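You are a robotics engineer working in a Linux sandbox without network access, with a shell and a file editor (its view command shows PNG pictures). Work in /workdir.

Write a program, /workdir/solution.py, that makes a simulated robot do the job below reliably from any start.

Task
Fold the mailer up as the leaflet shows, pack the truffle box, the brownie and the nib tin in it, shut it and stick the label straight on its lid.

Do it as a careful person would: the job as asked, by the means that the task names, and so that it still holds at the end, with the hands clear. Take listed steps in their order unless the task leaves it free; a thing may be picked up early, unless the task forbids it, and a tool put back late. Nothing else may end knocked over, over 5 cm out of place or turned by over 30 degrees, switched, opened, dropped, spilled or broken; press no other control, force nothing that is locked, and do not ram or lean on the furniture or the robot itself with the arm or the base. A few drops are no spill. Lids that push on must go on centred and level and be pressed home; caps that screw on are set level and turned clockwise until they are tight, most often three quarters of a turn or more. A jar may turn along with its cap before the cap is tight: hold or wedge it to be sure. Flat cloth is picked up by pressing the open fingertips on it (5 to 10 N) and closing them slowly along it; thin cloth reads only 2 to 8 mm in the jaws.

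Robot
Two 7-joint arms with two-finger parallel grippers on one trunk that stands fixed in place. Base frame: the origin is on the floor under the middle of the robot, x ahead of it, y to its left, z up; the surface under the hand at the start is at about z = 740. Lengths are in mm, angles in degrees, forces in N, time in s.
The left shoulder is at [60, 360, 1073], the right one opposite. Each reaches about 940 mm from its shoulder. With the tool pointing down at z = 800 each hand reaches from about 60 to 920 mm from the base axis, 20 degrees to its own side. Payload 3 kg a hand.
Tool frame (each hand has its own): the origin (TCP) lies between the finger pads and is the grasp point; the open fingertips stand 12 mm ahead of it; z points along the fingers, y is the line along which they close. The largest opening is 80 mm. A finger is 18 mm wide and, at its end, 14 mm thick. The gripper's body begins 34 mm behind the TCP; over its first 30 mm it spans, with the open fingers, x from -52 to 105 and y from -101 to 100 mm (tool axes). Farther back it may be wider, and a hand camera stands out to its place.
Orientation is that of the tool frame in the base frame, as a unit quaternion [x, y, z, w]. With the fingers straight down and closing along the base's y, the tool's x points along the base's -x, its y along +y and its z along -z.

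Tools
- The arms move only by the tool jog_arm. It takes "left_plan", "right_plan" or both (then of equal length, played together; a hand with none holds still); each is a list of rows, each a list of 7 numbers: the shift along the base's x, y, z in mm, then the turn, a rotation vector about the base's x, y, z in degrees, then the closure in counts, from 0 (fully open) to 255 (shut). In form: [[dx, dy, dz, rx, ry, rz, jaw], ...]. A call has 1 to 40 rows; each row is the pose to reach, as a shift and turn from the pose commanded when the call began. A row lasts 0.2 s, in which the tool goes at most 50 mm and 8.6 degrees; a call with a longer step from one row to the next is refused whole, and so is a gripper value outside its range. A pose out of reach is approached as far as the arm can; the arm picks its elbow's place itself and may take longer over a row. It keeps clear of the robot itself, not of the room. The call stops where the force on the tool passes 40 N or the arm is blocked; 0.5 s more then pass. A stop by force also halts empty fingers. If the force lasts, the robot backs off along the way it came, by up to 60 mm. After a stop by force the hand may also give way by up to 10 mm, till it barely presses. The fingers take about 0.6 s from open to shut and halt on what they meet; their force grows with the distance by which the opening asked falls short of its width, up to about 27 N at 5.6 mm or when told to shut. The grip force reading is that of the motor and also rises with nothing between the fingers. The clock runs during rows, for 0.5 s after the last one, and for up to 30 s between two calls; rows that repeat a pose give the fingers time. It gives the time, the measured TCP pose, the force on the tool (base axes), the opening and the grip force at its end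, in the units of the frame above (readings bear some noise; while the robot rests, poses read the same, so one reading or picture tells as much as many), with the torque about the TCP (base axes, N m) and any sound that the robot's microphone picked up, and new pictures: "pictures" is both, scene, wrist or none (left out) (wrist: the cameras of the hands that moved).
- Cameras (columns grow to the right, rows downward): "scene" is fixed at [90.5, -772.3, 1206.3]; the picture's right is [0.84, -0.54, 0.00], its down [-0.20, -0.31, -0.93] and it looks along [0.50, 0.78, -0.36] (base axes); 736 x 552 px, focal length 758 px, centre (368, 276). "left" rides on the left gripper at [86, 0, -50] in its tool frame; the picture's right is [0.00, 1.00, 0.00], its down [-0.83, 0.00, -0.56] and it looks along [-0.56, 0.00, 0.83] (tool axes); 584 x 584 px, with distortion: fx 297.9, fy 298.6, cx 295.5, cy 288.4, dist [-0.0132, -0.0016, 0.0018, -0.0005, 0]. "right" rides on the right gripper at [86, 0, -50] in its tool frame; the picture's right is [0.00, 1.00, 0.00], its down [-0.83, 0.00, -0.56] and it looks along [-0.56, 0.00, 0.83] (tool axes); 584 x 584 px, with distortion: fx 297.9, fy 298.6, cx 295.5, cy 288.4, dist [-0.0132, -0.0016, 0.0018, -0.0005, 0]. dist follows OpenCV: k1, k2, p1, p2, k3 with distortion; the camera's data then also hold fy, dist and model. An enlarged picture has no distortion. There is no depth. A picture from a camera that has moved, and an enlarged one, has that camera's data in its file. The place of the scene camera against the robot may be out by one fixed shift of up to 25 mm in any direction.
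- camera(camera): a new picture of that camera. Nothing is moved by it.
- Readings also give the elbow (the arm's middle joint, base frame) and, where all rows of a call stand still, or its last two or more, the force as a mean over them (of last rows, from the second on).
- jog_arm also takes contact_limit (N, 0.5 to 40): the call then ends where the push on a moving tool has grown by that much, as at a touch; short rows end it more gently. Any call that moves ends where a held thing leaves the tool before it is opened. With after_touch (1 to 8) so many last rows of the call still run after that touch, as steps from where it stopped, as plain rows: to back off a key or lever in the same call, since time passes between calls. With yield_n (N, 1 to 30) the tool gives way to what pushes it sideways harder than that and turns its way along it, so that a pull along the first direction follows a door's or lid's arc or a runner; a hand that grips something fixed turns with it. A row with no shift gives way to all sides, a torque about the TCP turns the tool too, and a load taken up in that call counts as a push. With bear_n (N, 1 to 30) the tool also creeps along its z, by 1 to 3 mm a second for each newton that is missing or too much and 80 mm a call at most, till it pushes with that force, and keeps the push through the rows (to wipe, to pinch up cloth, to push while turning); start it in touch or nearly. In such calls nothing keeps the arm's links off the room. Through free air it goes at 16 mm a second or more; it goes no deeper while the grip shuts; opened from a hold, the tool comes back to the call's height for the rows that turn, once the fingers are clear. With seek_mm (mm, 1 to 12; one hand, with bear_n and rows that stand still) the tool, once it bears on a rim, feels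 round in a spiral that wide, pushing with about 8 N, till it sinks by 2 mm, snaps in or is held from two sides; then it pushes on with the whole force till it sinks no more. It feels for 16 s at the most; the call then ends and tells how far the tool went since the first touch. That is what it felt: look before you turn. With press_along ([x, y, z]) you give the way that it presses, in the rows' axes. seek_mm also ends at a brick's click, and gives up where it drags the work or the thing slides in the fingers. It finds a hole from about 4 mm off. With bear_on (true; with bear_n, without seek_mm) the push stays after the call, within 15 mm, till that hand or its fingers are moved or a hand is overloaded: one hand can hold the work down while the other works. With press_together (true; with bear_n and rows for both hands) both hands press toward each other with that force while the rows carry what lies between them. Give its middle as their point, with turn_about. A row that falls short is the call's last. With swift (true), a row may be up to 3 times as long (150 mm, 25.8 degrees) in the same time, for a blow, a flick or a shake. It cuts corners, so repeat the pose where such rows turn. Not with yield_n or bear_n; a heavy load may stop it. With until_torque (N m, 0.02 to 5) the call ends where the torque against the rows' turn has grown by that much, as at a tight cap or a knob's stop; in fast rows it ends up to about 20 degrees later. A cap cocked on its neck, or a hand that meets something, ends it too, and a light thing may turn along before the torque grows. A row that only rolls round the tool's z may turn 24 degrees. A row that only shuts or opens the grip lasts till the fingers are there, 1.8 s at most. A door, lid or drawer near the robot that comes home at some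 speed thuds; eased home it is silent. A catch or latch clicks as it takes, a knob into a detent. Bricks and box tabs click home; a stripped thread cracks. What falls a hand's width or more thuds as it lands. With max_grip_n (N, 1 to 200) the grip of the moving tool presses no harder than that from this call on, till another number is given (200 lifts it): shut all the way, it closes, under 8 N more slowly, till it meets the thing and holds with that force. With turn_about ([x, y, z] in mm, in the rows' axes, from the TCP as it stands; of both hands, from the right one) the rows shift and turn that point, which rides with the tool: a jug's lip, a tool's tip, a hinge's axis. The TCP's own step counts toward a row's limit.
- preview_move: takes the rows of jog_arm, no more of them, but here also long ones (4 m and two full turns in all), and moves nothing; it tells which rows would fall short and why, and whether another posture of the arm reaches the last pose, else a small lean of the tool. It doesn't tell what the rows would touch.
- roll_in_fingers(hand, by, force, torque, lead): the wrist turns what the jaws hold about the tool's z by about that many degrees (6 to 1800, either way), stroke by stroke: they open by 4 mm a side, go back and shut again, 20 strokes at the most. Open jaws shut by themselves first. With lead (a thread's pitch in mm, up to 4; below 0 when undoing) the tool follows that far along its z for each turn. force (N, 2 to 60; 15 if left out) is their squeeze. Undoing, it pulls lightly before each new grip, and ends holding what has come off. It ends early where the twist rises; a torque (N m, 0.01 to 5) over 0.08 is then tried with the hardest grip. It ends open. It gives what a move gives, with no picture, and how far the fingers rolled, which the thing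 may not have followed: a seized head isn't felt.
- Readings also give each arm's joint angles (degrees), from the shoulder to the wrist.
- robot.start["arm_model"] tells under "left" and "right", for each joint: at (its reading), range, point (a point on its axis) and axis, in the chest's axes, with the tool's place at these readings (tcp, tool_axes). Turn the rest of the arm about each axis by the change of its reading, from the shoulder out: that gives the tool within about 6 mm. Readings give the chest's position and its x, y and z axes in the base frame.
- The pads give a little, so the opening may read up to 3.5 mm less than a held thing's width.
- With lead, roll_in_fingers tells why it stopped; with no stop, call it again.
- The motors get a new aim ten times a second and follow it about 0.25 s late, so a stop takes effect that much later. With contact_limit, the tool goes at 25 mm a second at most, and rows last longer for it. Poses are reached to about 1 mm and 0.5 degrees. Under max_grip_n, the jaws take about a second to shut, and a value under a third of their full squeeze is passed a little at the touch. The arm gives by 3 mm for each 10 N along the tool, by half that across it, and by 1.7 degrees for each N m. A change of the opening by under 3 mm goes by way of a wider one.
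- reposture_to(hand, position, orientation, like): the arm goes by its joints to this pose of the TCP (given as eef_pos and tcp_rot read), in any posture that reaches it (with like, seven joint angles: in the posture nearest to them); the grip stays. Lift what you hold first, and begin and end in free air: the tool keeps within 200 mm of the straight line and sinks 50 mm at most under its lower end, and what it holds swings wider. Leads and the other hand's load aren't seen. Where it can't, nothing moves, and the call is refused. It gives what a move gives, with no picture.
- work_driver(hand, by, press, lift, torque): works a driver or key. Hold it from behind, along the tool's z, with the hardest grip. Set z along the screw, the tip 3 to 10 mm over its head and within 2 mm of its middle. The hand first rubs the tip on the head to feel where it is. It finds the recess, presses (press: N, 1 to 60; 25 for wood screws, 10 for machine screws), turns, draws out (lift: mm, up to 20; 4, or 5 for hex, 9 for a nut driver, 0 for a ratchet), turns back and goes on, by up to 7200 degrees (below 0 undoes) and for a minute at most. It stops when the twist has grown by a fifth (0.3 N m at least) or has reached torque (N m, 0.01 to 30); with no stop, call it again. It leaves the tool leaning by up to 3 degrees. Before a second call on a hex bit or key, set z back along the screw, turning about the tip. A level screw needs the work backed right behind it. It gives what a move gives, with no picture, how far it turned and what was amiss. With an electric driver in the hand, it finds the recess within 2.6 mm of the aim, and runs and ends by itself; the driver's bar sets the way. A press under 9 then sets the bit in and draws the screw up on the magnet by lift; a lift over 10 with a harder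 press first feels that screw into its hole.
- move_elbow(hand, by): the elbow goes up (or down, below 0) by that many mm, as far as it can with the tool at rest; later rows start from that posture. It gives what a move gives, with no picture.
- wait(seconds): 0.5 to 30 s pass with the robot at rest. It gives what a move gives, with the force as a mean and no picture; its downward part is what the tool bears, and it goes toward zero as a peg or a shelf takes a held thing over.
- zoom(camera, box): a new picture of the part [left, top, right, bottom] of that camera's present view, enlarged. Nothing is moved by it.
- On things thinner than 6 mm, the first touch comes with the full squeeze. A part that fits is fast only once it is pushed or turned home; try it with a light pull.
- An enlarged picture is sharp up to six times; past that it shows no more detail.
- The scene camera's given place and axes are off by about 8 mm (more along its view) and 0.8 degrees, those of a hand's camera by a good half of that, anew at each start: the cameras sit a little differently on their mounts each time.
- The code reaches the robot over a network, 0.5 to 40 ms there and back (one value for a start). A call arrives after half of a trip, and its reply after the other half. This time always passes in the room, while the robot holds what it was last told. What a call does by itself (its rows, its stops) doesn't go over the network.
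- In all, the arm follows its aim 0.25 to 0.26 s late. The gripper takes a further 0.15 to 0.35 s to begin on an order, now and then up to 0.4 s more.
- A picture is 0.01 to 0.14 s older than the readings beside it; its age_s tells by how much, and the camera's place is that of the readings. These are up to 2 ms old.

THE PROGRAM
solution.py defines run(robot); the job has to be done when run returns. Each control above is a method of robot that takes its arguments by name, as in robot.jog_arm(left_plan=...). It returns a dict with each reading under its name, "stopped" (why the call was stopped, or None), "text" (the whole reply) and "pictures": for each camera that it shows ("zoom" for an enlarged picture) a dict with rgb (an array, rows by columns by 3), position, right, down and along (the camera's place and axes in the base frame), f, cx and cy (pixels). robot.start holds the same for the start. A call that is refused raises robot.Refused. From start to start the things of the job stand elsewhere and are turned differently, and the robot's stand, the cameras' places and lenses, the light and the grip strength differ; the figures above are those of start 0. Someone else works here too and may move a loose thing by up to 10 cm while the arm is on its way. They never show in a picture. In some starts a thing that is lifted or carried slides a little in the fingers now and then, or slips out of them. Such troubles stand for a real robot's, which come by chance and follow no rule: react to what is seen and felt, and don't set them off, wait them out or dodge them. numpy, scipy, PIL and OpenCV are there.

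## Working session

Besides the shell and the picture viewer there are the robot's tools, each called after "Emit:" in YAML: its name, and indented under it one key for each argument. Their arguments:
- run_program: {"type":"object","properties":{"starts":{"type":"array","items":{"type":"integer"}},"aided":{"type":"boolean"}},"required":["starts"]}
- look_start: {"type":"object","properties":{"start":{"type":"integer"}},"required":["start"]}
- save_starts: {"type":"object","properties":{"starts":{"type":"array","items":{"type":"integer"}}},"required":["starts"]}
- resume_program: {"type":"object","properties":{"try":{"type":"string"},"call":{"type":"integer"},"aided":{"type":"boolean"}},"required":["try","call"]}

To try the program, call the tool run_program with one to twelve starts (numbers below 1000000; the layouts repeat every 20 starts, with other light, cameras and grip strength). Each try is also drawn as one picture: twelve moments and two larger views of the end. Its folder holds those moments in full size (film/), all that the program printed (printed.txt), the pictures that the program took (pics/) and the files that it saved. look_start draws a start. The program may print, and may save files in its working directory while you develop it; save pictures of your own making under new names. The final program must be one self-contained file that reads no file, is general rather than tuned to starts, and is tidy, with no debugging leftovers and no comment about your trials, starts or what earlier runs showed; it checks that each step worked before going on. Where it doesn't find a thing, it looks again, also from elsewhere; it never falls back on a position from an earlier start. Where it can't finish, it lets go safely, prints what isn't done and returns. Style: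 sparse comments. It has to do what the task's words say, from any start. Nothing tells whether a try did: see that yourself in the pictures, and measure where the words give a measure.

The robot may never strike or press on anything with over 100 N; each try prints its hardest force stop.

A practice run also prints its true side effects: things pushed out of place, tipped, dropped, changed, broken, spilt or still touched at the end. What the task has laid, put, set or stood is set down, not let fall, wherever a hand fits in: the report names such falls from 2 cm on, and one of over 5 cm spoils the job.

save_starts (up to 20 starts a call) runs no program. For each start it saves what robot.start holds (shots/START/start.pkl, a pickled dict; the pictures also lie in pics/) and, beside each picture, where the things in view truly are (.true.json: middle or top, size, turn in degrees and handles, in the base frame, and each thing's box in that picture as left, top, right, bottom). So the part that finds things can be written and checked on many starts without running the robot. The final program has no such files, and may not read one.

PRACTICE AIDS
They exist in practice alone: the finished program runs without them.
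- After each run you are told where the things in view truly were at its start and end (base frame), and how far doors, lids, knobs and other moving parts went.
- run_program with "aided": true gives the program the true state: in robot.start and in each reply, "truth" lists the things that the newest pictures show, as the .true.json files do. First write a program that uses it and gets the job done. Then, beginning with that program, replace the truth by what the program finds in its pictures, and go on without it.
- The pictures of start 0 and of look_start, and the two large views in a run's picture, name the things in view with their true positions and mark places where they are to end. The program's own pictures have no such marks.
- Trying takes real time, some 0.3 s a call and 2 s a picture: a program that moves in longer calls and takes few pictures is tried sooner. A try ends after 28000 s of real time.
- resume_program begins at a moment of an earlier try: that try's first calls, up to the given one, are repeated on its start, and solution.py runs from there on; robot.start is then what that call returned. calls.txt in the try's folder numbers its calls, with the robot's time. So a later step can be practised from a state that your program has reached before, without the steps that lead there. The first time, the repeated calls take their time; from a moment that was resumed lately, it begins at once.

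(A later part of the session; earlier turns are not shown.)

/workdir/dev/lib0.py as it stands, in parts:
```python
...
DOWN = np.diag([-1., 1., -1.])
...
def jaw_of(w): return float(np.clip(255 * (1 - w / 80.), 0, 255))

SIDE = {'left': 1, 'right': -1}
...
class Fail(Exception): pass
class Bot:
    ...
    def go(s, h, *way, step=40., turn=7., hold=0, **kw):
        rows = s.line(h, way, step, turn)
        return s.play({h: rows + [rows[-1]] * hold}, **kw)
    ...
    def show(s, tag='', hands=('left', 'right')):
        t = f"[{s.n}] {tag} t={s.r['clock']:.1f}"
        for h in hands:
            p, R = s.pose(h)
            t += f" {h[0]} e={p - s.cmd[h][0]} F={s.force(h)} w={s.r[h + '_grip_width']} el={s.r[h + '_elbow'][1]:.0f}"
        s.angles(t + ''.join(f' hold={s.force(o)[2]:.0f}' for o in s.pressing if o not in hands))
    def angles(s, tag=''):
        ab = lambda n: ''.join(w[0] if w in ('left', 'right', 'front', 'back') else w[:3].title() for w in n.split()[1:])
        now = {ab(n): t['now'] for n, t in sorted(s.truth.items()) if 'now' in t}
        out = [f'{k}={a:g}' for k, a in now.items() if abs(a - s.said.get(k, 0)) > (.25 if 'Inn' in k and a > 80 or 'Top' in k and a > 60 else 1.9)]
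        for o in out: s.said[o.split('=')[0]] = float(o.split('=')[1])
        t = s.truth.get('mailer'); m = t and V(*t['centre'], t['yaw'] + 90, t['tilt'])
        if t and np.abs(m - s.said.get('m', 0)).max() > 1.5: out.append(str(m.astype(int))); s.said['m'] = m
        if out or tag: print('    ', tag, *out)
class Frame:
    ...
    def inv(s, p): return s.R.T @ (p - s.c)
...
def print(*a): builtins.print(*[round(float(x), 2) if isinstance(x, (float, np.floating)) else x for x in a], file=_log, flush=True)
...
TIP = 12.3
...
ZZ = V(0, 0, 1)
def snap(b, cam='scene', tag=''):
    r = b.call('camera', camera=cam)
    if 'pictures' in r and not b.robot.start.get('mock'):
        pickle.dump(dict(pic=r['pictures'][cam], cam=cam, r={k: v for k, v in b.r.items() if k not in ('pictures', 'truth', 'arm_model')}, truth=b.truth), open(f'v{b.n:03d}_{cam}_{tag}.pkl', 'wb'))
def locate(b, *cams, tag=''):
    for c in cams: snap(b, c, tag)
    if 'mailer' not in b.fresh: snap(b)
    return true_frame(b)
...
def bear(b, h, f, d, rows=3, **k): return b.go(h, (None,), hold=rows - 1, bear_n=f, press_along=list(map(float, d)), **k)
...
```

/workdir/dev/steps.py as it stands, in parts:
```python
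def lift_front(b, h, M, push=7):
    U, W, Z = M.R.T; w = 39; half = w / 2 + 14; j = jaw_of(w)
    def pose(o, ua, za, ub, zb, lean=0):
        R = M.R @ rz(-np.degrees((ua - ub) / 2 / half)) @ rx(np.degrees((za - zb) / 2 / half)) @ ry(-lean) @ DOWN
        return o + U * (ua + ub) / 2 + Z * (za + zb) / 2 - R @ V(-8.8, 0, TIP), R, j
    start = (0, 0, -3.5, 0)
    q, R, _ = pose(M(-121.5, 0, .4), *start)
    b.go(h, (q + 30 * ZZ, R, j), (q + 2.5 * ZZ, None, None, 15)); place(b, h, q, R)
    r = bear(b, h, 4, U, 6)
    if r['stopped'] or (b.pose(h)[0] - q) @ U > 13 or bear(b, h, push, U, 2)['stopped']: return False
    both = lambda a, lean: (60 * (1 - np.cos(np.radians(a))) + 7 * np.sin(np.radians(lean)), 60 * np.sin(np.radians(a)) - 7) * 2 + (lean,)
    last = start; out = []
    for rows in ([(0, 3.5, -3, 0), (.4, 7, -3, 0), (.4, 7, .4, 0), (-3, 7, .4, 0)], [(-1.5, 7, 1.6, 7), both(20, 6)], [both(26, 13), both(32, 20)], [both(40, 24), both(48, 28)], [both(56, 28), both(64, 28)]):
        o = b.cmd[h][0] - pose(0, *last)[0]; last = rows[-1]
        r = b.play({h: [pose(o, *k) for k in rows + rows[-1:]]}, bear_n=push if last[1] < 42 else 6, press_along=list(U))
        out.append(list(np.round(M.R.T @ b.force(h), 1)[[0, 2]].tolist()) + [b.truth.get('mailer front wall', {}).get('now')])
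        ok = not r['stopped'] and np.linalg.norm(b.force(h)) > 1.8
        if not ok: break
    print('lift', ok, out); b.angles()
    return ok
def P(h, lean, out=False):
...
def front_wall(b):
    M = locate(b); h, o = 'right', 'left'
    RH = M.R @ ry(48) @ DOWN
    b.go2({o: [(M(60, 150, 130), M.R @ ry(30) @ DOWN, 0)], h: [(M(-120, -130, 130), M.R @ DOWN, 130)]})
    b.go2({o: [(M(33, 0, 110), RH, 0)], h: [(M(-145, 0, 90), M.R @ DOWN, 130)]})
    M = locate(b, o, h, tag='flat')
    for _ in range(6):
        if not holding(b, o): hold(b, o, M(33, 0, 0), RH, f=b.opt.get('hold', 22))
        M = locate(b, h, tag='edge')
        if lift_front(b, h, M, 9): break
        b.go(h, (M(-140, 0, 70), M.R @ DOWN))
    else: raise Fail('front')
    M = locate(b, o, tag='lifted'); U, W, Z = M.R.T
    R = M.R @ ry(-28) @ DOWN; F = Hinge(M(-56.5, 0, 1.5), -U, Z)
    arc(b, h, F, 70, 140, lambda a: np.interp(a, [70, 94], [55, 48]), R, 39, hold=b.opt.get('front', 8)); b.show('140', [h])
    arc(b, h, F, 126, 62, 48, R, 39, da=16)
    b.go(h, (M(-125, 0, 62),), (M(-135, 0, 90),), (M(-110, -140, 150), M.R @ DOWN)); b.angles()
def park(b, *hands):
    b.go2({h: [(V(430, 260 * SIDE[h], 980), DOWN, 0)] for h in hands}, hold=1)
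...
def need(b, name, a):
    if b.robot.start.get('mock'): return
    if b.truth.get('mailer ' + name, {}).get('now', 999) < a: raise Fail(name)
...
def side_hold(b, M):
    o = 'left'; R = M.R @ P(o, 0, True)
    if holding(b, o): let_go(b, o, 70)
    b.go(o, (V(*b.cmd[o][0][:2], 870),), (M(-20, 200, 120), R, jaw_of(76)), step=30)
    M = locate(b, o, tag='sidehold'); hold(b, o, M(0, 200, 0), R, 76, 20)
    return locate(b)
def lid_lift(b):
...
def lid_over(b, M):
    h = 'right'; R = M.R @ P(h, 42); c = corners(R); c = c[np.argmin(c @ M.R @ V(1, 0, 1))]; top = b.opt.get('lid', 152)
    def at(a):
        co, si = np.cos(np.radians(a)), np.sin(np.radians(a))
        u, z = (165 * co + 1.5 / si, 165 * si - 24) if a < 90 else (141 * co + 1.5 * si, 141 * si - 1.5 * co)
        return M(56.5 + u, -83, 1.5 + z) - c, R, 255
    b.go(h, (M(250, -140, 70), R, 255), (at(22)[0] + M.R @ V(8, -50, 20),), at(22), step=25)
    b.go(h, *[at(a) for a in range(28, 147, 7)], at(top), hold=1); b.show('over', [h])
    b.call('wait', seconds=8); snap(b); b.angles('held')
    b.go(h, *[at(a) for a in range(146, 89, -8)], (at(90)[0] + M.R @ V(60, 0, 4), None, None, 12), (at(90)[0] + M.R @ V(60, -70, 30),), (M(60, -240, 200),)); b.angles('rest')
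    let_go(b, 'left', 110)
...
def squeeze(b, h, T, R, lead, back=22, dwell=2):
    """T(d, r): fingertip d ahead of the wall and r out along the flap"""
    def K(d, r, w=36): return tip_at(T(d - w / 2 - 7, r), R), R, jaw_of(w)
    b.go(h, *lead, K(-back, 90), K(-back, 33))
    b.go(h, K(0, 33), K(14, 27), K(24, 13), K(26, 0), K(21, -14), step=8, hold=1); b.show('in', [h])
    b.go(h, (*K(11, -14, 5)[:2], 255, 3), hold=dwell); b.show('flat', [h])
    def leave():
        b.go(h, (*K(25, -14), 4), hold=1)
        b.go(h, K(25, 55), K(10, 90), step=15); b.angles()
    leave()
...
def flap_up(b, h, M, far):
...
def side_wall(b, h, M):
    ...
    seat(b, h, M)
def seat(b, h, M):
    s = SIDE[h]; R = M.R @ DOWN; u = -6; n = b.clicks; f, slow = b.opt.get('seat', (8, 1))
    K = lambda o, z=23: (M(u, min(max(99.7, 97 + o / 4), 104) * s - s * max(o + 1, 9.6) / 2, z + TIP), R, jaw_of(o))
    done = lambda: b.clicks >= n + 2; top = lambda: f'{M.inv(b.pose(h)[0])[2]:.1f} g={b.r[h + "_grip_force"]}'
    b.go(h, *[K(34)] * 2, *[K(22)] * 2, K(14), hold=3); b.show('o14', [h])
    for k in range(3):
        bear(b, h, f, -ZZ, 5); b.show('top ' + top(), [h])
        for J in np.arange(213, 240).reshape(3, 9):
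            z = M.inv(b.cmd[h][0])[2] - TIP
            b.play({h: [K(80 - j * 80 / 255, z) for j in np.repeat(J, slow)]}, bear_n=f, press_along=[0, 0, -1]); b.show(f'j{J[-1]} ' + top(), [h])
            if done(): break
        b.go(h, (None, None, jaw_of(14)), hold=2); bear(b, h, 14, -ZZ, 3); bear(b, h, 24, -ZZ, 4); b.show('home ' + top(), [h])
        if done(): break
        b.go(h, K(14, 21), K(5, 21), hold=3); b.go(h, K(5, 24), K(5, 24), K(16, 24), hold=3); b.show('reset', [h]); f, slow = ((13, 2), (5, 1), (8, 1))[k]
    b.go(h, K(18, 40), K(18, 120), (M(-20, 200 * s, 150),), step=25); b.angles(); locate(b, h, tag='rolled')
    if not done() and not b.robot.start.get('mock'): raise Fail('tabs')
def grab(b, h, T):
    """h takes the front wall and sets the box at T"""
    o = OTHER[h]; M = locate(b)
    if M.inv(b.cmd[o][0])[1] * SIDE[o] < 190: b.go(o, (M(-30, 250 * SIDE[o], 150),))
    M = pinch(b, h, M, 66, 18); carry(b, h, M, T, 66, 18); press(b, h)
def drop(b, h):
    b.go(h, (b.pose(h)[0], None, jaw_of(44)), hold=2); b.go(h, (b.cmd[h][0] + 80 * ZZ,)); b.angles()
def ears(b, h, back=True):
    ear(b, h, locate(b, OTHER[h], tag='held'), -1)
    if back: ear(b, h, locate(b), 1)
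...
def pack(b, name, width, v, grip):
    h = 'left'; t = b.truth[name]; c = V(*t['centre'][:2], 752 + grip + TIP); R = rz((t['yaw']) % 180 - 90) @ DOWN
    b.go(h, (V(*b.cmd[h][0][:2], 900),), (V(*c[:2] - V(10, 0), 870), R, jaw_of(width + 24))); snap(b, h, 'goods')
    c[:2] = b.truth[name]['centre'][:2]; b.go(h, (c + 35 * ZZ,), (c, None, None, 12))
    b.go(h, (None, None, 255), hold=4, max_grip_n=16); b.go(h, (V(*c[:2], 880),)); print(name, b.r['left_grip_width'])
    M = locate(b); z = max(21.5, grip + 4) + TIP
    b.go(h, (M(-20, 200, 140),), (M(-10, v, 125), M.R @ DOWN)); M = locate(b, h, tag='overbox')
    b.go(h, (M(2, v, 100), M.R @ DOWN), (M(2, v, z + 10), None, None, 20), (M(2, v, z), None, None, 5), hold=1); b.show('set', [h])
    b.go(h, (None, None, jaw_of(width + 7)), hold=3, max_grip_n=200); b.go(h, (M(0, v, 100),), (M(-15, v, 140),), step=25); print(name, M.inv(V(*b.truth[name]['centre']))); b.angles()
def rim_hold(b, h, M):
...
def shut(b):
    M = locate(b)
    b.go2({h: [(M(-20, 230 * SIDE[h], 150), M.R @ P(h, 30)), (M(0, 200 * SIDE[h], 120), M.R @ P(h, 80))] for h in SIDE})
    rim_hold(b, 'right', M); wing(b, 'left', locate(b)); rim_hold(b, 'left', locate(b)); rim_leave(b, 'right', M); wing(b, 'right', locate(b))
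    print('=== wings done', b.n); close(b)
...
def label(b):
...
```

```bash
cd /workdir; for s in 59 99; do echo "=== $s"; cut -c1-230 runs/039_start$s/log.txt; done
```

```text
=== 59
     [8] hold t=8.5 l e=[0.  0.  7.8] F=[-3.9  3.5 18.5] w=79.9 el=221 [503  12 741  -6   0]
lift True [[-9.2, 2.3, 5.4], [-6.5, -2.5, 12.4], [-7.4, -2.2, 24.3], [-3.6, -1.5, 41.3], [-2.4, -1.9, 52.3]]
      fWal=52.3 [509  11 742  -6   1]
     [21] 140 t=24.3 r e=[-0.4  0.7  1.8] F=[-5.  -0.3  1.9] w=39.7 el=-138 hold=15 fWal=138.1 lfEar=-6.7 rfEar=-6.7
      fWal=74 lfEar=-0.8 rfEar=-0.8
=== front done 23
[56.6, 25.7, -46.7, 120.6, 58.4, 45.6, 76.4]
     [31] hold t=38.9 l e=[0.  0.  8.1] F=[-4.4  4.8 19.4] w=79.9 el=213
lift True [(4, 5.6, 0.9), (9, 6.8, 0.9), (15, 7.6, 0.3), (22, 5.4, 0.7), (29, 4.1, 0.1), (35, 3.9, 0.3)]
      bWal=26.4 Lid=13.7 rLidWin=9.3
      bWal=5.6 Lid=-1.8 rLidWin=0.5
lift True [(12, 3.4, 0.5), (22, 5.5, -0.5), (34, 3.5, -0.6), (46, 4.6, -0.7), (58, 6.0, -1.4)]
      bWal=47.3 Lid=13.2 rLidWin=2.7
     [53] 92 t=65.5 r e=[-1.8 -0.3  1.2] F=[ 2.  -1.   3.5] w=0.1 el=-232 hold=19 bWal=85.1 Lid=9.6 rLidWin=5.1
      bWal=34 Lid=0.4 rLidWin=0.8
     [61] hold t=78.4 l e=[0.  0.  8.5] F=[-6.9  2.3 20.3] w=76.0 el=321
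     [63] over t=84.8 r e=[ 1.  -0.2 -0.2] F=[1.3 0.7 0.9] w=0.1 el=-247 hold=20 bWal=27.1 lbEar=-2.7 Lid=18.7 [507  10 742  -7   0]
     held lbEar=-6
     rest bWal=80.5 lbEar=-0.8
=== walls done 67
     [70] pinched t=109.5 r e=[ 0.3 -0.8  1.1] F=[-0.9  0.5  2.5] w=2.4 el=-213 bWal=77.1 fWal=89.9 Lid=6.5
      [480 -40 742   0   0]
     [73] press t=114.0 r e=[0. 0. 5.] F=[-1.5 -0.4 11.8] w=2.4 el=-240
     [76] in t=125.0 l e=[ 1.8 -0.9  1. ] F=[ 0.8 -0.2  0.6] w=36.1 el=342 hold=11 lfEar=149.4
     [77] flat t=126.3 l e=[ 1.9 -0.7  1.5] F=[2.2 0.1 0.6] w=4.1 el=342 hold=11 lfEar=172
      lfEar=92.1
     [81] in t=135.1 l e=[ 0.5 -0.   1.6] F=[-1.3  1.1 -0.6] w=36.5 el=345 hold=11 bWal=89.8 lbEar=144.8 lLidWin=2.1
     [82] flat t=136.4 l e=[0.2 0.2 1.8] F=[-2.1  1.9 -0.3] w=3.7 el=343 hold=10 lbEar=172 lLidWin=5.2
      bWal=80.6 lbEar=91.5 lLidWin=1.5
      bWal=78.4 fWal=83.3 rOutWal=2.3 rWalTop=2.2 [480 -43 765   0   9]
flap [ -1. 193.  48.]
      fWal=88.5 lInnWal=7.2 lOutWal=13.4 lWalTop=8 [481 -41 743   0   1]
     [93] press t=148.6 r e=[0.  0.  4.5] F=[-2.6  0.3 10.6] w=2.4 el=-241
     [94] up t=150.5 l e=[-0.2  0.6 -0.3] F=[0.3 0.5 0.1] w=0.0 el=318 hold=12 lOutWal=76.4 [481 -40 741   0   0]
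      lInnWal=1.4 lWalTop=1.3
     vertical lInnWal=8.7 lOutWal=82.9 lWalTop=10 [481 -42 741   0   0]
     [100] over t=162.2 l e=[ 0.9 -0.2  0.8] F=[1.7 1.6 2.8] w=48.2 el=283 hold=11 lbEar=97.5 lInnWal=22.7 lOutWal=90.5 lWalTop=66.3
     [101] down t=164.1 l e=[ 0.9 -0.7  0.6] F=[ 1.1 -1.2  1.1] w=48.4 el=263 hold=11 lbEar=91.3 lInnWal=82.8 lWalTop=59.5
     [102] o14 t=166.2 l e=[-0.1 -2.  -0.7] F=[-1.1 -3.8  0.8] w=17.0 el=268 hold=11 lfEar=89.9 lInnWal=114.1 lWalTop=54.2 [481 -40 741   0   0]
     [103] top 34.4 g=11.5 t=167.7 l e=[0.  0.  1.9] F=[-1.4 -1.5  4.6] w=16.7 el=268 hold=12 lInnWal=114.7
     [104] j221 33.2 g=3.2 t=170.2 l e=[0.  0.  2.1] F=[-2.2 -0.7  4.9] w=11.6 el=268 hold=10 bWal=80.6 lInnWal=121.7
  !![105] stopped in row 3 (left hand): the held thing left the tool; the commanded pose is now the measu
     [105] j230 33.2 g=8.9 t=171.6 l e=[0. 0. 0.] F=[ 0.3 -0.1  0.1] w=9.7 el=268 lWalTop=56.6
     [106] j239 33.1 g=21.1 t=174.4 l e=[0.  0.  2.3] F=[-1.8 -0.9  5.5] w=9.2 el=268 lInnWal=120.4 lWalTop=59.1
     [109] home 31.8 g=0.5 t=178.7 l e=[0.  0.  9.3] F=[-6.3  1.6 22.2] w=13.9 el=265 lInnWal=105.3 lWalTop=68.9
     [111] reset t=181.9 l e=[ 0.4  1.2 -1. ] F=[-0.5 -0.5 -0.7] w=16.1 el=267 lInnWal=114.2 lWalTop=58.2
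     [112] top 32.3 g=0.4 t=183.4 l e=[0.  0.  4.4] F=[-2.7 -0.2 10.4] w=16.0 el=270 lInnWal=108 lWalTop=64.5
  !![113] stopped in row 10 (left hand): the held thing left the tool; the commanded pose is now the meas
     [113] j221 32.1 g=41.8 t=186.3 l e=[0. 0. 0.] F=[-1.3  0.5  3.8] w=9.0 el=267 lInnWal=111.5 lWalTop=68.5
     [114] j230 31.8 g=7.0 t=191.2 l e=[0.  0.  4.8] F=[-1.3  3.4 11.5] w=9.3 el=264 bWal=82.6 lInnWal=109.7 lWalTop=70.4
     [115] j239 31.8 g=16.8 t=195.3 l e=[0.  0.  4.4] F=[ 1.5  2.1 10.5] w=9.2 el=269 lInnWal=109.4 lWalTop=70.7
     [118] home 31.7 g=0.1 t=200.1 l e=[ 0.   0.  10.2] F=[-5.5  1.6 24.3] w=14.3 el=265 lInnWal=105.2 lWalTop=70.3
     [120] reset t=203.3 l e=[0.2 1.5 0.2] F=[-0.1 -1.  -0.1] w=16.5 el=269 lInnWal=111.5 lWalTop=61
     [121] top 32.7 g=0.4 t=204.8 l e=[0.  0.  1.9] F=[-0.2 -0.1  4.6] w=16.1 el=267 lInnWal=111.2 lWalTop=62.2
     [122] j221 32.7 g=5.5 t=207.3 l e=[0.  0.  2.5] F=[-1.5  1.2  5.9] w=9.1 el=266 lInnWal=115.6 lWalTop=64.2
     [123] j230 32.6 g=6.0 t=209.8 l e=[0.  0.  0.9] F=[-0.6  0.1  2.2] w=9.1 el=266 lInnWal=114.7 lWalTop=65.2
     [124] j239 32.6 g=21.2 t=212.7 l e=[0.  0.  1.6] F=[-0.1 -0.9  3.9] w=9.1 el=266
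     [127] home 31.9 g=0.1 t=217.5 l e=[0.  0.  9.7] F=[-6.5  1.6 23.2] w=14.0 el=266 lInnWal=105.7 lWalTop=69.5
     [129] reset t=220.7 l e=[-1.6  1.7 -1.4] F=[-0.3 -1.8 -1. ] w=16.2 el=269 lInnWal=110.7 lWalTop=62.5
      bWal=79.8 lInnWal=71.2 lOutWal=51.8 lWalTop=40.1
FAIL tabs
=== 99
     [8] hold t=9.5 l e=[0.  0.  9.2] F=[-4.1  2.9 21.9] w=79.9 el=228 [503  12 741  -6   0]
  !![16] stopped in row 3 (left hand): the force on the tool passed its limit at 40 N (the readings are 
[1.  0.5 2.5] [20.6, 65.3, 14.6, 65.1, 6.1, 94.6, 24.4]
lift False [[-8.8, 2.2, 5.5], [0.3, -0.4, 1.2]]
      [509  10 741  -6   0]
lift True [[-8.8, 1.7, 6.4], [-6.8, -3.0, 15.2], [-5.1, -1.4, 28.7], [-4.3, -0.6, 42.6], [-2.1, -3.7, 54.4]]
      fWal=54.4 [514  10 742  -5   0]
     [33] 140 t=41.8 r e=[-1.5  0.6  2. ] F=[-5.2 -0.5  1. ] w=39.4 el=-136 hold=20 fWal=137 lfEar=-4.6 rfEar=-4.6
      fWal=79.4 lfEar=-0.9 rfEar=-0.9
=== front done 35
[52.9, 26.6, -43.4, 117.7, 56.6, 46.3, 77.1]
     [43] hold t=57.3 l e=[0. 0. 8.] F=[-4.9  3.9 19. ] w=79.9 el=215
lift True [(4, 5.5, 1.2), (9, 6.0, 0.6), (15, 6.0, 0.4), (22, 4.5, 0.1), (29, 5.3, 0.6), (35, 3.1, 0.1)]
      bWal=26.1 Lid=13.6 rLidWin=9
      bWal=5.1 Lid=-1.9 rLidWin=0.6
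lift True [(12, 2.0, 1.7), (22, 1.8, 1.7), (34, 4.2, -1.3), (46, 4.7, -1.2), (58, 5.9, -1.6)]
      bWal=45.1 Lid=14.8
     [66] 92 t=85.0 r e=[-2.4  0.7  1.1] F=[ 1.6 -2.5  5.6] w=0.0 el=-233 hold=17 bWal=84.3 Lid=9.8 rLidWin=5.6
      bWal=33.3 Lid=0.3 rLidWin=0.7
     [74] hold t=98.7 l e=[0.  0.  8.3] F=[-6.5  3.4 19.8] w=75.7 el=328
     [76] over t=105.9 r e=[ 0.4 -0.3 -1.5] F=[1.2 1.5 2.6] w=0.0 el=-250 hold=20 bWal=27.4 lbEar=-2.9 Lid=21.3 [512   9 742  -6   0]
     held lbEar=-5.6 rbEar=-5.6
     rest bWal=80.6 lbEar=-0.9 rbEar=-0.9
=== walls done 80
     [83] pinched t=129.1 r e=[ 0.5 -0.5  0.4] F=[-0.5 -0.4  0.2] w=2.7 el=-218 bWal=76.7 fWal=89.6 Lid=8.3
      [481 -41 742   0   0]
     [86] press t=133.7 r e=[0. 0. 6.] F=[-0.6  2.4 14.3] w=2.7 el=-246
     [89] in t=144.7 l e=[ 0.4  0.1 -1.4] F=[ 0.4  1.2 -0.2] w=36.0 el=357 hold=11 lfEar=150.4
     [90] flat t=146.0 l e=[ 0.6  0.5 -1.1] F=[ 3.1 -1.5  0.8] w=3.9 el=359 hold=12 lfEar=172
      lfEar=91.6
     [94] in t=154.3 l e=[-0.4  1.  -0.9] F=[-0.9  1.3  0.5] w=36.1 el=359 hold=11 bWal=90.1 lbEar=139.3
     [95] flat t=155.6 l e=[ 0.   1.6 -2.1] F=[-0.6  2.7 -0.7] w=3.7 el=359 hold=10 lbEar=172 lLidWin=4.1 Lid=10.9
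      bWal=80.8 lbEar=92.2 lLidWin=1.5
      fWal=79.6 Lid=8.3
=== left ears 100
     [104] pinched t=175.5 l e=[-0.3  0.4 -0.1] F=[-0.3 -0.9  0.3] w=3.0 el=277 bWal=77.2 fWal=90.1
      [480  10 742   0   0]
     [107] press t=179.8 l e=[0.  0.  5.5] F=[-1.7  1.7 13.1] w=3.0 el=310
     [110] in t=190.6 r e=[0.1 2.2 1.6] F=[ 0.5 -0.2 -0.4] w=36.3 el=-254 hold=15 rfEar=152.6
     [111] flat t=191.9 r e=[1.7 1.6 2.5] F=[1.4 0.2 3.9] w=4.4 el=-256 hold=7 rfEar=172
      rfEar=91.4
     [115] in t=200.2 r e=[0.  1.6 1.8] F=[-0.5 -0.5  1. ] w=36.4 el=-256 hold=11 bWal=89.2 rbEar=144.5
     [116] flat t=201.5 r e=[-0.2  0.6  0.9] F=[-1.9 -2.8  0.3] w=3.8 el=-256 hold=15 Lid=10.6 rbEar=172 rLidWin=3.6
      bWal=80.7 rbEar=91.6 rLidWin=1.5
      bWal=78.1 fWal=81.1 lOutWal=4.7 Lid=8.1 [479  12 765   0  11]
flap [  -1. -192.   50.]
      fWal=87.8 lOutWal=0.9 rInnWal=6.6 rOutWal=12.5 rWalTop=7.4 [480  10 744   0   2]
     [127] press t=214.7 l e=[0.  0.  4.6] F=[-1.4  0.2 11. ] w=3.0 el=312 fWal=89.8 [481  10 742   0   0]
     [128] up t=216.6 r e=[-0.1 -0.   0.2] F=[ 0.4 -0.6  2. ] w=0.0 el=-288 hold=11 rOutWal=77.1
      rInnWal=1.4 rOutWal=34.3 rWalTop=1.3
      fWal=79.8
=== right flap 131
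  elbow left [276.7, 471.6, 1286.8] [279.7, 418.6, 1307.6] [-0.3  0.4 -0.3]
     [135] entered t=231.3 l e=[-0.3  0.3  0.2] F=[0.3 0.1 0. ] w=80.0 el=397
     [136] w80 [ 2.4 78.  60.4] t=233.0 l e=[0.  0.  1.9] F=[ 0.  -0.9  4.6] w=79.9 el=398
     [137] w70 [ 2.6 77.8 59.3] t=235.1 l e=[0. 0. 3.] F=[-2.1  0.3  7.1] w=69.7 el=396 bWal=80.7 fWal=82 lbEar=94.3 [479  10 741   0   0]
     [138] w61 [ 3.1 78.  58.4] t=237.0 l e=[0.  0.  2.8] F=[-1.4  0.8  6.7] w=60.6 el=402 bWal=84.2 fWal=84.6 lfEar=87.5
     [139] w52 [ 3.3 78.3 57.7] t=238.9 l e=[0. 0. 3.] F=[-1.   0.   7.2] w=51.5 el=402 fWal=87.6
     [140] w44 [ 3.6 78.6 57.1] t=240.9 l e=[0.  0.  2.6] F=[-0.4  0.2  6.1] w=43.5 el=398 bWal=87.6 fWal=89.8 lfEar=85.1
     [142] ears held t=242.2 l e=[0.  0.  6.2] F=[ 0.7  0.2 14.8] w=43.1 el=398
     vertical lbEar=97 rInnWal=9.7 rOutWal=81.7 rWalTop=12.6
     [147] over t=252.1 r e=[0.6 0.  1.3] F=[ 0.6 -0.3  1.7] w=48.3 el=-238 hold=13 rInnWal=14.9 rOutWal=90.2 rWalTop=72.9
     [148] down t=254.0 r e=[0.1 0.3 0.2] F=[0.1 0.5 1.4] w=48.5 el=-214 hold=15 rInnWal=40.3 rWalTop=98.8
     [149] o14 t=256.1 r e=[0.5 0.9 2.9] F=[-1.1  1.6  6.9] w=16.0 el=-220 hold=14 lfEar=87.2 rInnWal=92.7 rWalTop=76.9
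     [150] top 38.2 g=13.7 t=257.6 r e=[0.  0.  3.7] F=[-3.2  2.   8.9] w=16.0 el=-220 hold=13 rInnWal=93.4 rWalTop=76.6
     [151] j221 38.0 g=7.9 t=260.5 r e=[0.  0.  3.8] F=[-0.3  0.2  9.1] w=11.8 el=-215 hold=13 rfEar=89.5 rInnWal=106.2 rWalTop=69.6
     [152] j230 36.1 g=16.4 t=262.8 r e=[0.  0.  3.2] F=[ 1.1 -2.2  7.6] w=9.1 el=-218 hold=14 lbEar=94.9 rbEar=89.6 rInnWal=110.4
     [153] j239 36.1 g=25.4 t=265.1 r e=[0.  0.  2.3] F=[ 0.8 -3.7  5.4] w=9.0 el=-216 hold=14
     [156] home 31.6 g=0.1 t=269.7 r e=[ 0.   0.  10.7] F=[-6.7 -2.6 25.4] w=14.0 el=-218 hold=14 rInnWal=106 rWalTop=70.3
     [158] reset t=272.9 r e=[ 0.5 -1.3  1.9] F=[ 0.7  0.8 -0.6] w=16.2 el=-218 hold=14 rInnWal=103.2 rWalTop=68.7
     [159] top 31.6 g=0.9 t=274.4 r e=[0.  0.  5.8] F=[-4.1 -2.2 13.9] w=16.1 el=-215 hold=13 rInnWal=99.5 rWalTop=73.1
     [160] j221 31.7 g=18.8 t=279.0 r e=[0.  0.  4.5] F=[ 1.  -2.6 10.7] w=12.8 el=-216 hold=13 rInnWal=104.1 rWalTop=70.7
     [161] j230 31.9 g=8.5 t=283.9 r e=[0.  0.  4.5] F=[ 2.6 -2.5 10.6] w=9.4 el=-218 hold=14 rInnWal=110.3 rWalTop=69.7
     [162] j239 31.9 g=24.4 t=288.0 r e=[0.  0.  5.2] F=[ 2.8 -3.5 12.3] w=8.9 el=-218 hold=14
     [165] home 31.4 g=0.0 t=292.4 r e=[0.  0.  9.7] F=[-7.1 -2.2 23.1] w=13.9 el=-218 hold=12 rInnWal=103.5 rWalTop=71.3
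     [167] reset t=295.6 r e=[ 1.1 -1.8  0.7] F=[-0.2  0.6  1.2] w=16.1 el=-218 hold=13 rInnWal=105.8 rWalTop=73.3
  ~~[168] heard: click, click
     [168] top 30.8 g=0.0 t=297.1 r e=[0.  0.  1.5] F=[-0.9  0.5  3.5] w=16.1 el=-216 hold=14 rInnWal=98.6 rWalTop=80.6
     [169] j221 30.9 g=2.6 t=299.9 r e=[0.  0.  2.1] F=[ 0.6 -3.5  5.1] w=12.4 el=-216 hold=13
     [172] home 29.6 g=0.3 t=303.9 r e=[ 0.   0.  10.1] F=[-7.6 -4.1 24. ] w=15.0 el=-216 hold=13 rInnWal=90.9 rWalTop=89.5
      rWalTop=88.4
=== right done 175
     [178] pinched t=315.5 r e=[ 0.5 -0.3  1. ] F=[-0.4  0.6  0.3] w=3.0 el=-226 lbEar=92.3
      [479 -30 743   0   1]
     [181] press t=319.7 r e=[0.  0.  5.7] F=[-1.2 -0.2 13.5] w=3.0 el=-238
  !![183] short left [454.8  25.  947.2] [-2.1 49.   5.7] [-0.1  0.   0.1] [-0.1 -0.1 -0.6] [-20.6, -1.1, 56.7, 138.6, 1.5, 42.0, 35.0]
FAIL short
```

```bash
cd /workdir/dev; cp steps.py steps_039.py
cat > ed.py <<'EOF'
import re
def sub(name, new, f='steps.py'):
    s = open(f).read()
    m = re.search(r'^def %s\(.*?(?=^(def|class) |\Z)' % name, s, re.S | re.M)
    s = s[:m.start()] + new.lstrip('\n') + s[m.end():] if m else s + new.lstrip('\n')
    open(f, 'w').write(s)
def rep(a, b, f='steps.py'):
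    s = open(f).read(); assert a in s, a; open(f, 'w').write(s.replace(a, b))
EOF
python3 - <<'EOF'
from ed import *
sub('seat', '''
def seat(b, h, M):
    s = SIDE[h]; R = M.R @ DOWN; u = -6; n = b.clicks; plans = b.opt.get('seat', [(5, 3), (200, 6, 3), (8, 4, 2)])
    K = lambda o, z=23: (M(u, min(max(99.7, 97 + o / 4), 104) * s - s * max(o + 1, 9.6) / 2, z + TIP), R, jaw_of(o))
    done = lambda: b.clicks >= n + 2; top = lambda: f'{M.inv(b.pose(h)[0])[2]:.1f} g={b.r[h + "_grip_force"]}'
    b.go(h, *[K(34)] * 2, *[K(22)] * 2, K(12), K(0), hold=5); b.show('squeezed ' + top(), [h])
    for grips in plans:
        for i, g in enumerate(grips):
            if i == 0: bear(b, h, 12, -ZZ, 5, max_grip_n=g)
            bear(b, h, 24, -ZZ, 6, max_grip_n=g); b.show(f'g{g} ' + top(), [h])
            if done(): break
        b.go(h, (None, None, jaw_of(15)), hold=2, max_grip_n=200); bear(b, h, 24, -ZZ, 4); b.show('home ' + top(), [h])
        if done(): break
        b.go(h, K(15, 22), K(15, 22), K(0, 22), hold=5); b.show('squeezed ' + top(), [h])
    b.go(h, K(19, 40), K(19, 120), (M(-20, 200 * s, 150),), step=25); b.angles(); locate(b, h, tag='rolled')
    if not done() and not b.robot.start.get('mock'): raise Fail('tabs')
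''')
rep("b.opt.get('hold', 22)", "b.opt.get('hold', 19)")
rep("lift_front(b, h, M, 9)", "lift_front(b, h, M, b.opt.get('push', 8))")
rep("b.opt.get('lid', 152)", "b.opt.get('lid', 155)")
rep("(M(-20, 200, 140),), (M(-10, v, 125), M.R @ DOWN))", "(M(-25, 200, 140),), (M(-22, v, 125), M.R @ DOWN))")
rep("b.go(h, (M(0, v, 100),), (M(-15, v, 140),), step=25)", "b.go(h, (M(0, v, 100),), (M(-22, v, 135),), step=25)")
rep("b.show('in', [h])\n", "b.angles()\n")
rep("b.show('flat', [h])\n", "b.angles()\n")
EOF
cat > e10.py <<'EOF'
def run(robot):
    b = Bot(robot); v = round(robot.start['left_eef_pos'][0]); v = {582: 19, 581: 19, 518: 39, 566: 59, 511: 79, 547: 99, 412: 119}.get(v, 39)
    A, B, C = (5, 3), (200, 6, 3), (8, 4, 2)
    b.opt = {19: {}, 39: dict(seat=[B, A, C], tuck=120), 59: dict(seat=[C, B, A], tuck=112), 79: dict(seat=[(3, 2), B, C], tuck=118, push=7), 99: dict(seat=[(200, 4), C, A], tuck=124, push=7)}.get(v, {})
    try:
        front_wall(b); print('=== front done', b.n)
        lid_lift(b); lid_over(b, side_hold(b, locate(b))); print('=== walls done', b.n)
        grab(b, 'right', Frame((480, -40), 0)); ears(b, 'left'); flap_up(b, 'left', locate(b), 226); side_wall(b, 'left', locate(b))
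        drop(b, 'right'); print('=== left done', b.n)
        grab(b, 'left', Frame((480, 10), 0)); ears(b, 'right'); flap_up(b, 'right', locate(b), 99.5); side_wall(b, 'right', locate(b)); drop(b, 'left'); print('=== right done', b.n)
        park(b, 'right'); locate(b, 'left', 'right', tag='box')
        pack(b, 'brownie', 34, 3, 8); pack(b, 'truffle box', 40, 49, 19); pack(b, 'nib tin', 45, -45, 10); print('=== packed', b.n)
        shut(b); print('=== shut', b.n); need(b, 'lid', 70); label(b)
    except Fail as e: print('FAIL', e); snap(b, 'left', 'fail'); snap(b, 'right', 'fail')
EOF
cat lib0.py steps.py e10.py > ../solution.py; python3 mock.py 19
```

```text
--- start 19
20 {'hands': 9}
98 {'hands': 10}
158 {'hands': 10}
280 calls 442 s ['=== front done 22', '=== walls done 64', '=== left done 123', '=== right done 183', '=== packed 216', '=== wings done 238', '=== shut 259', '=== label down 274']
```

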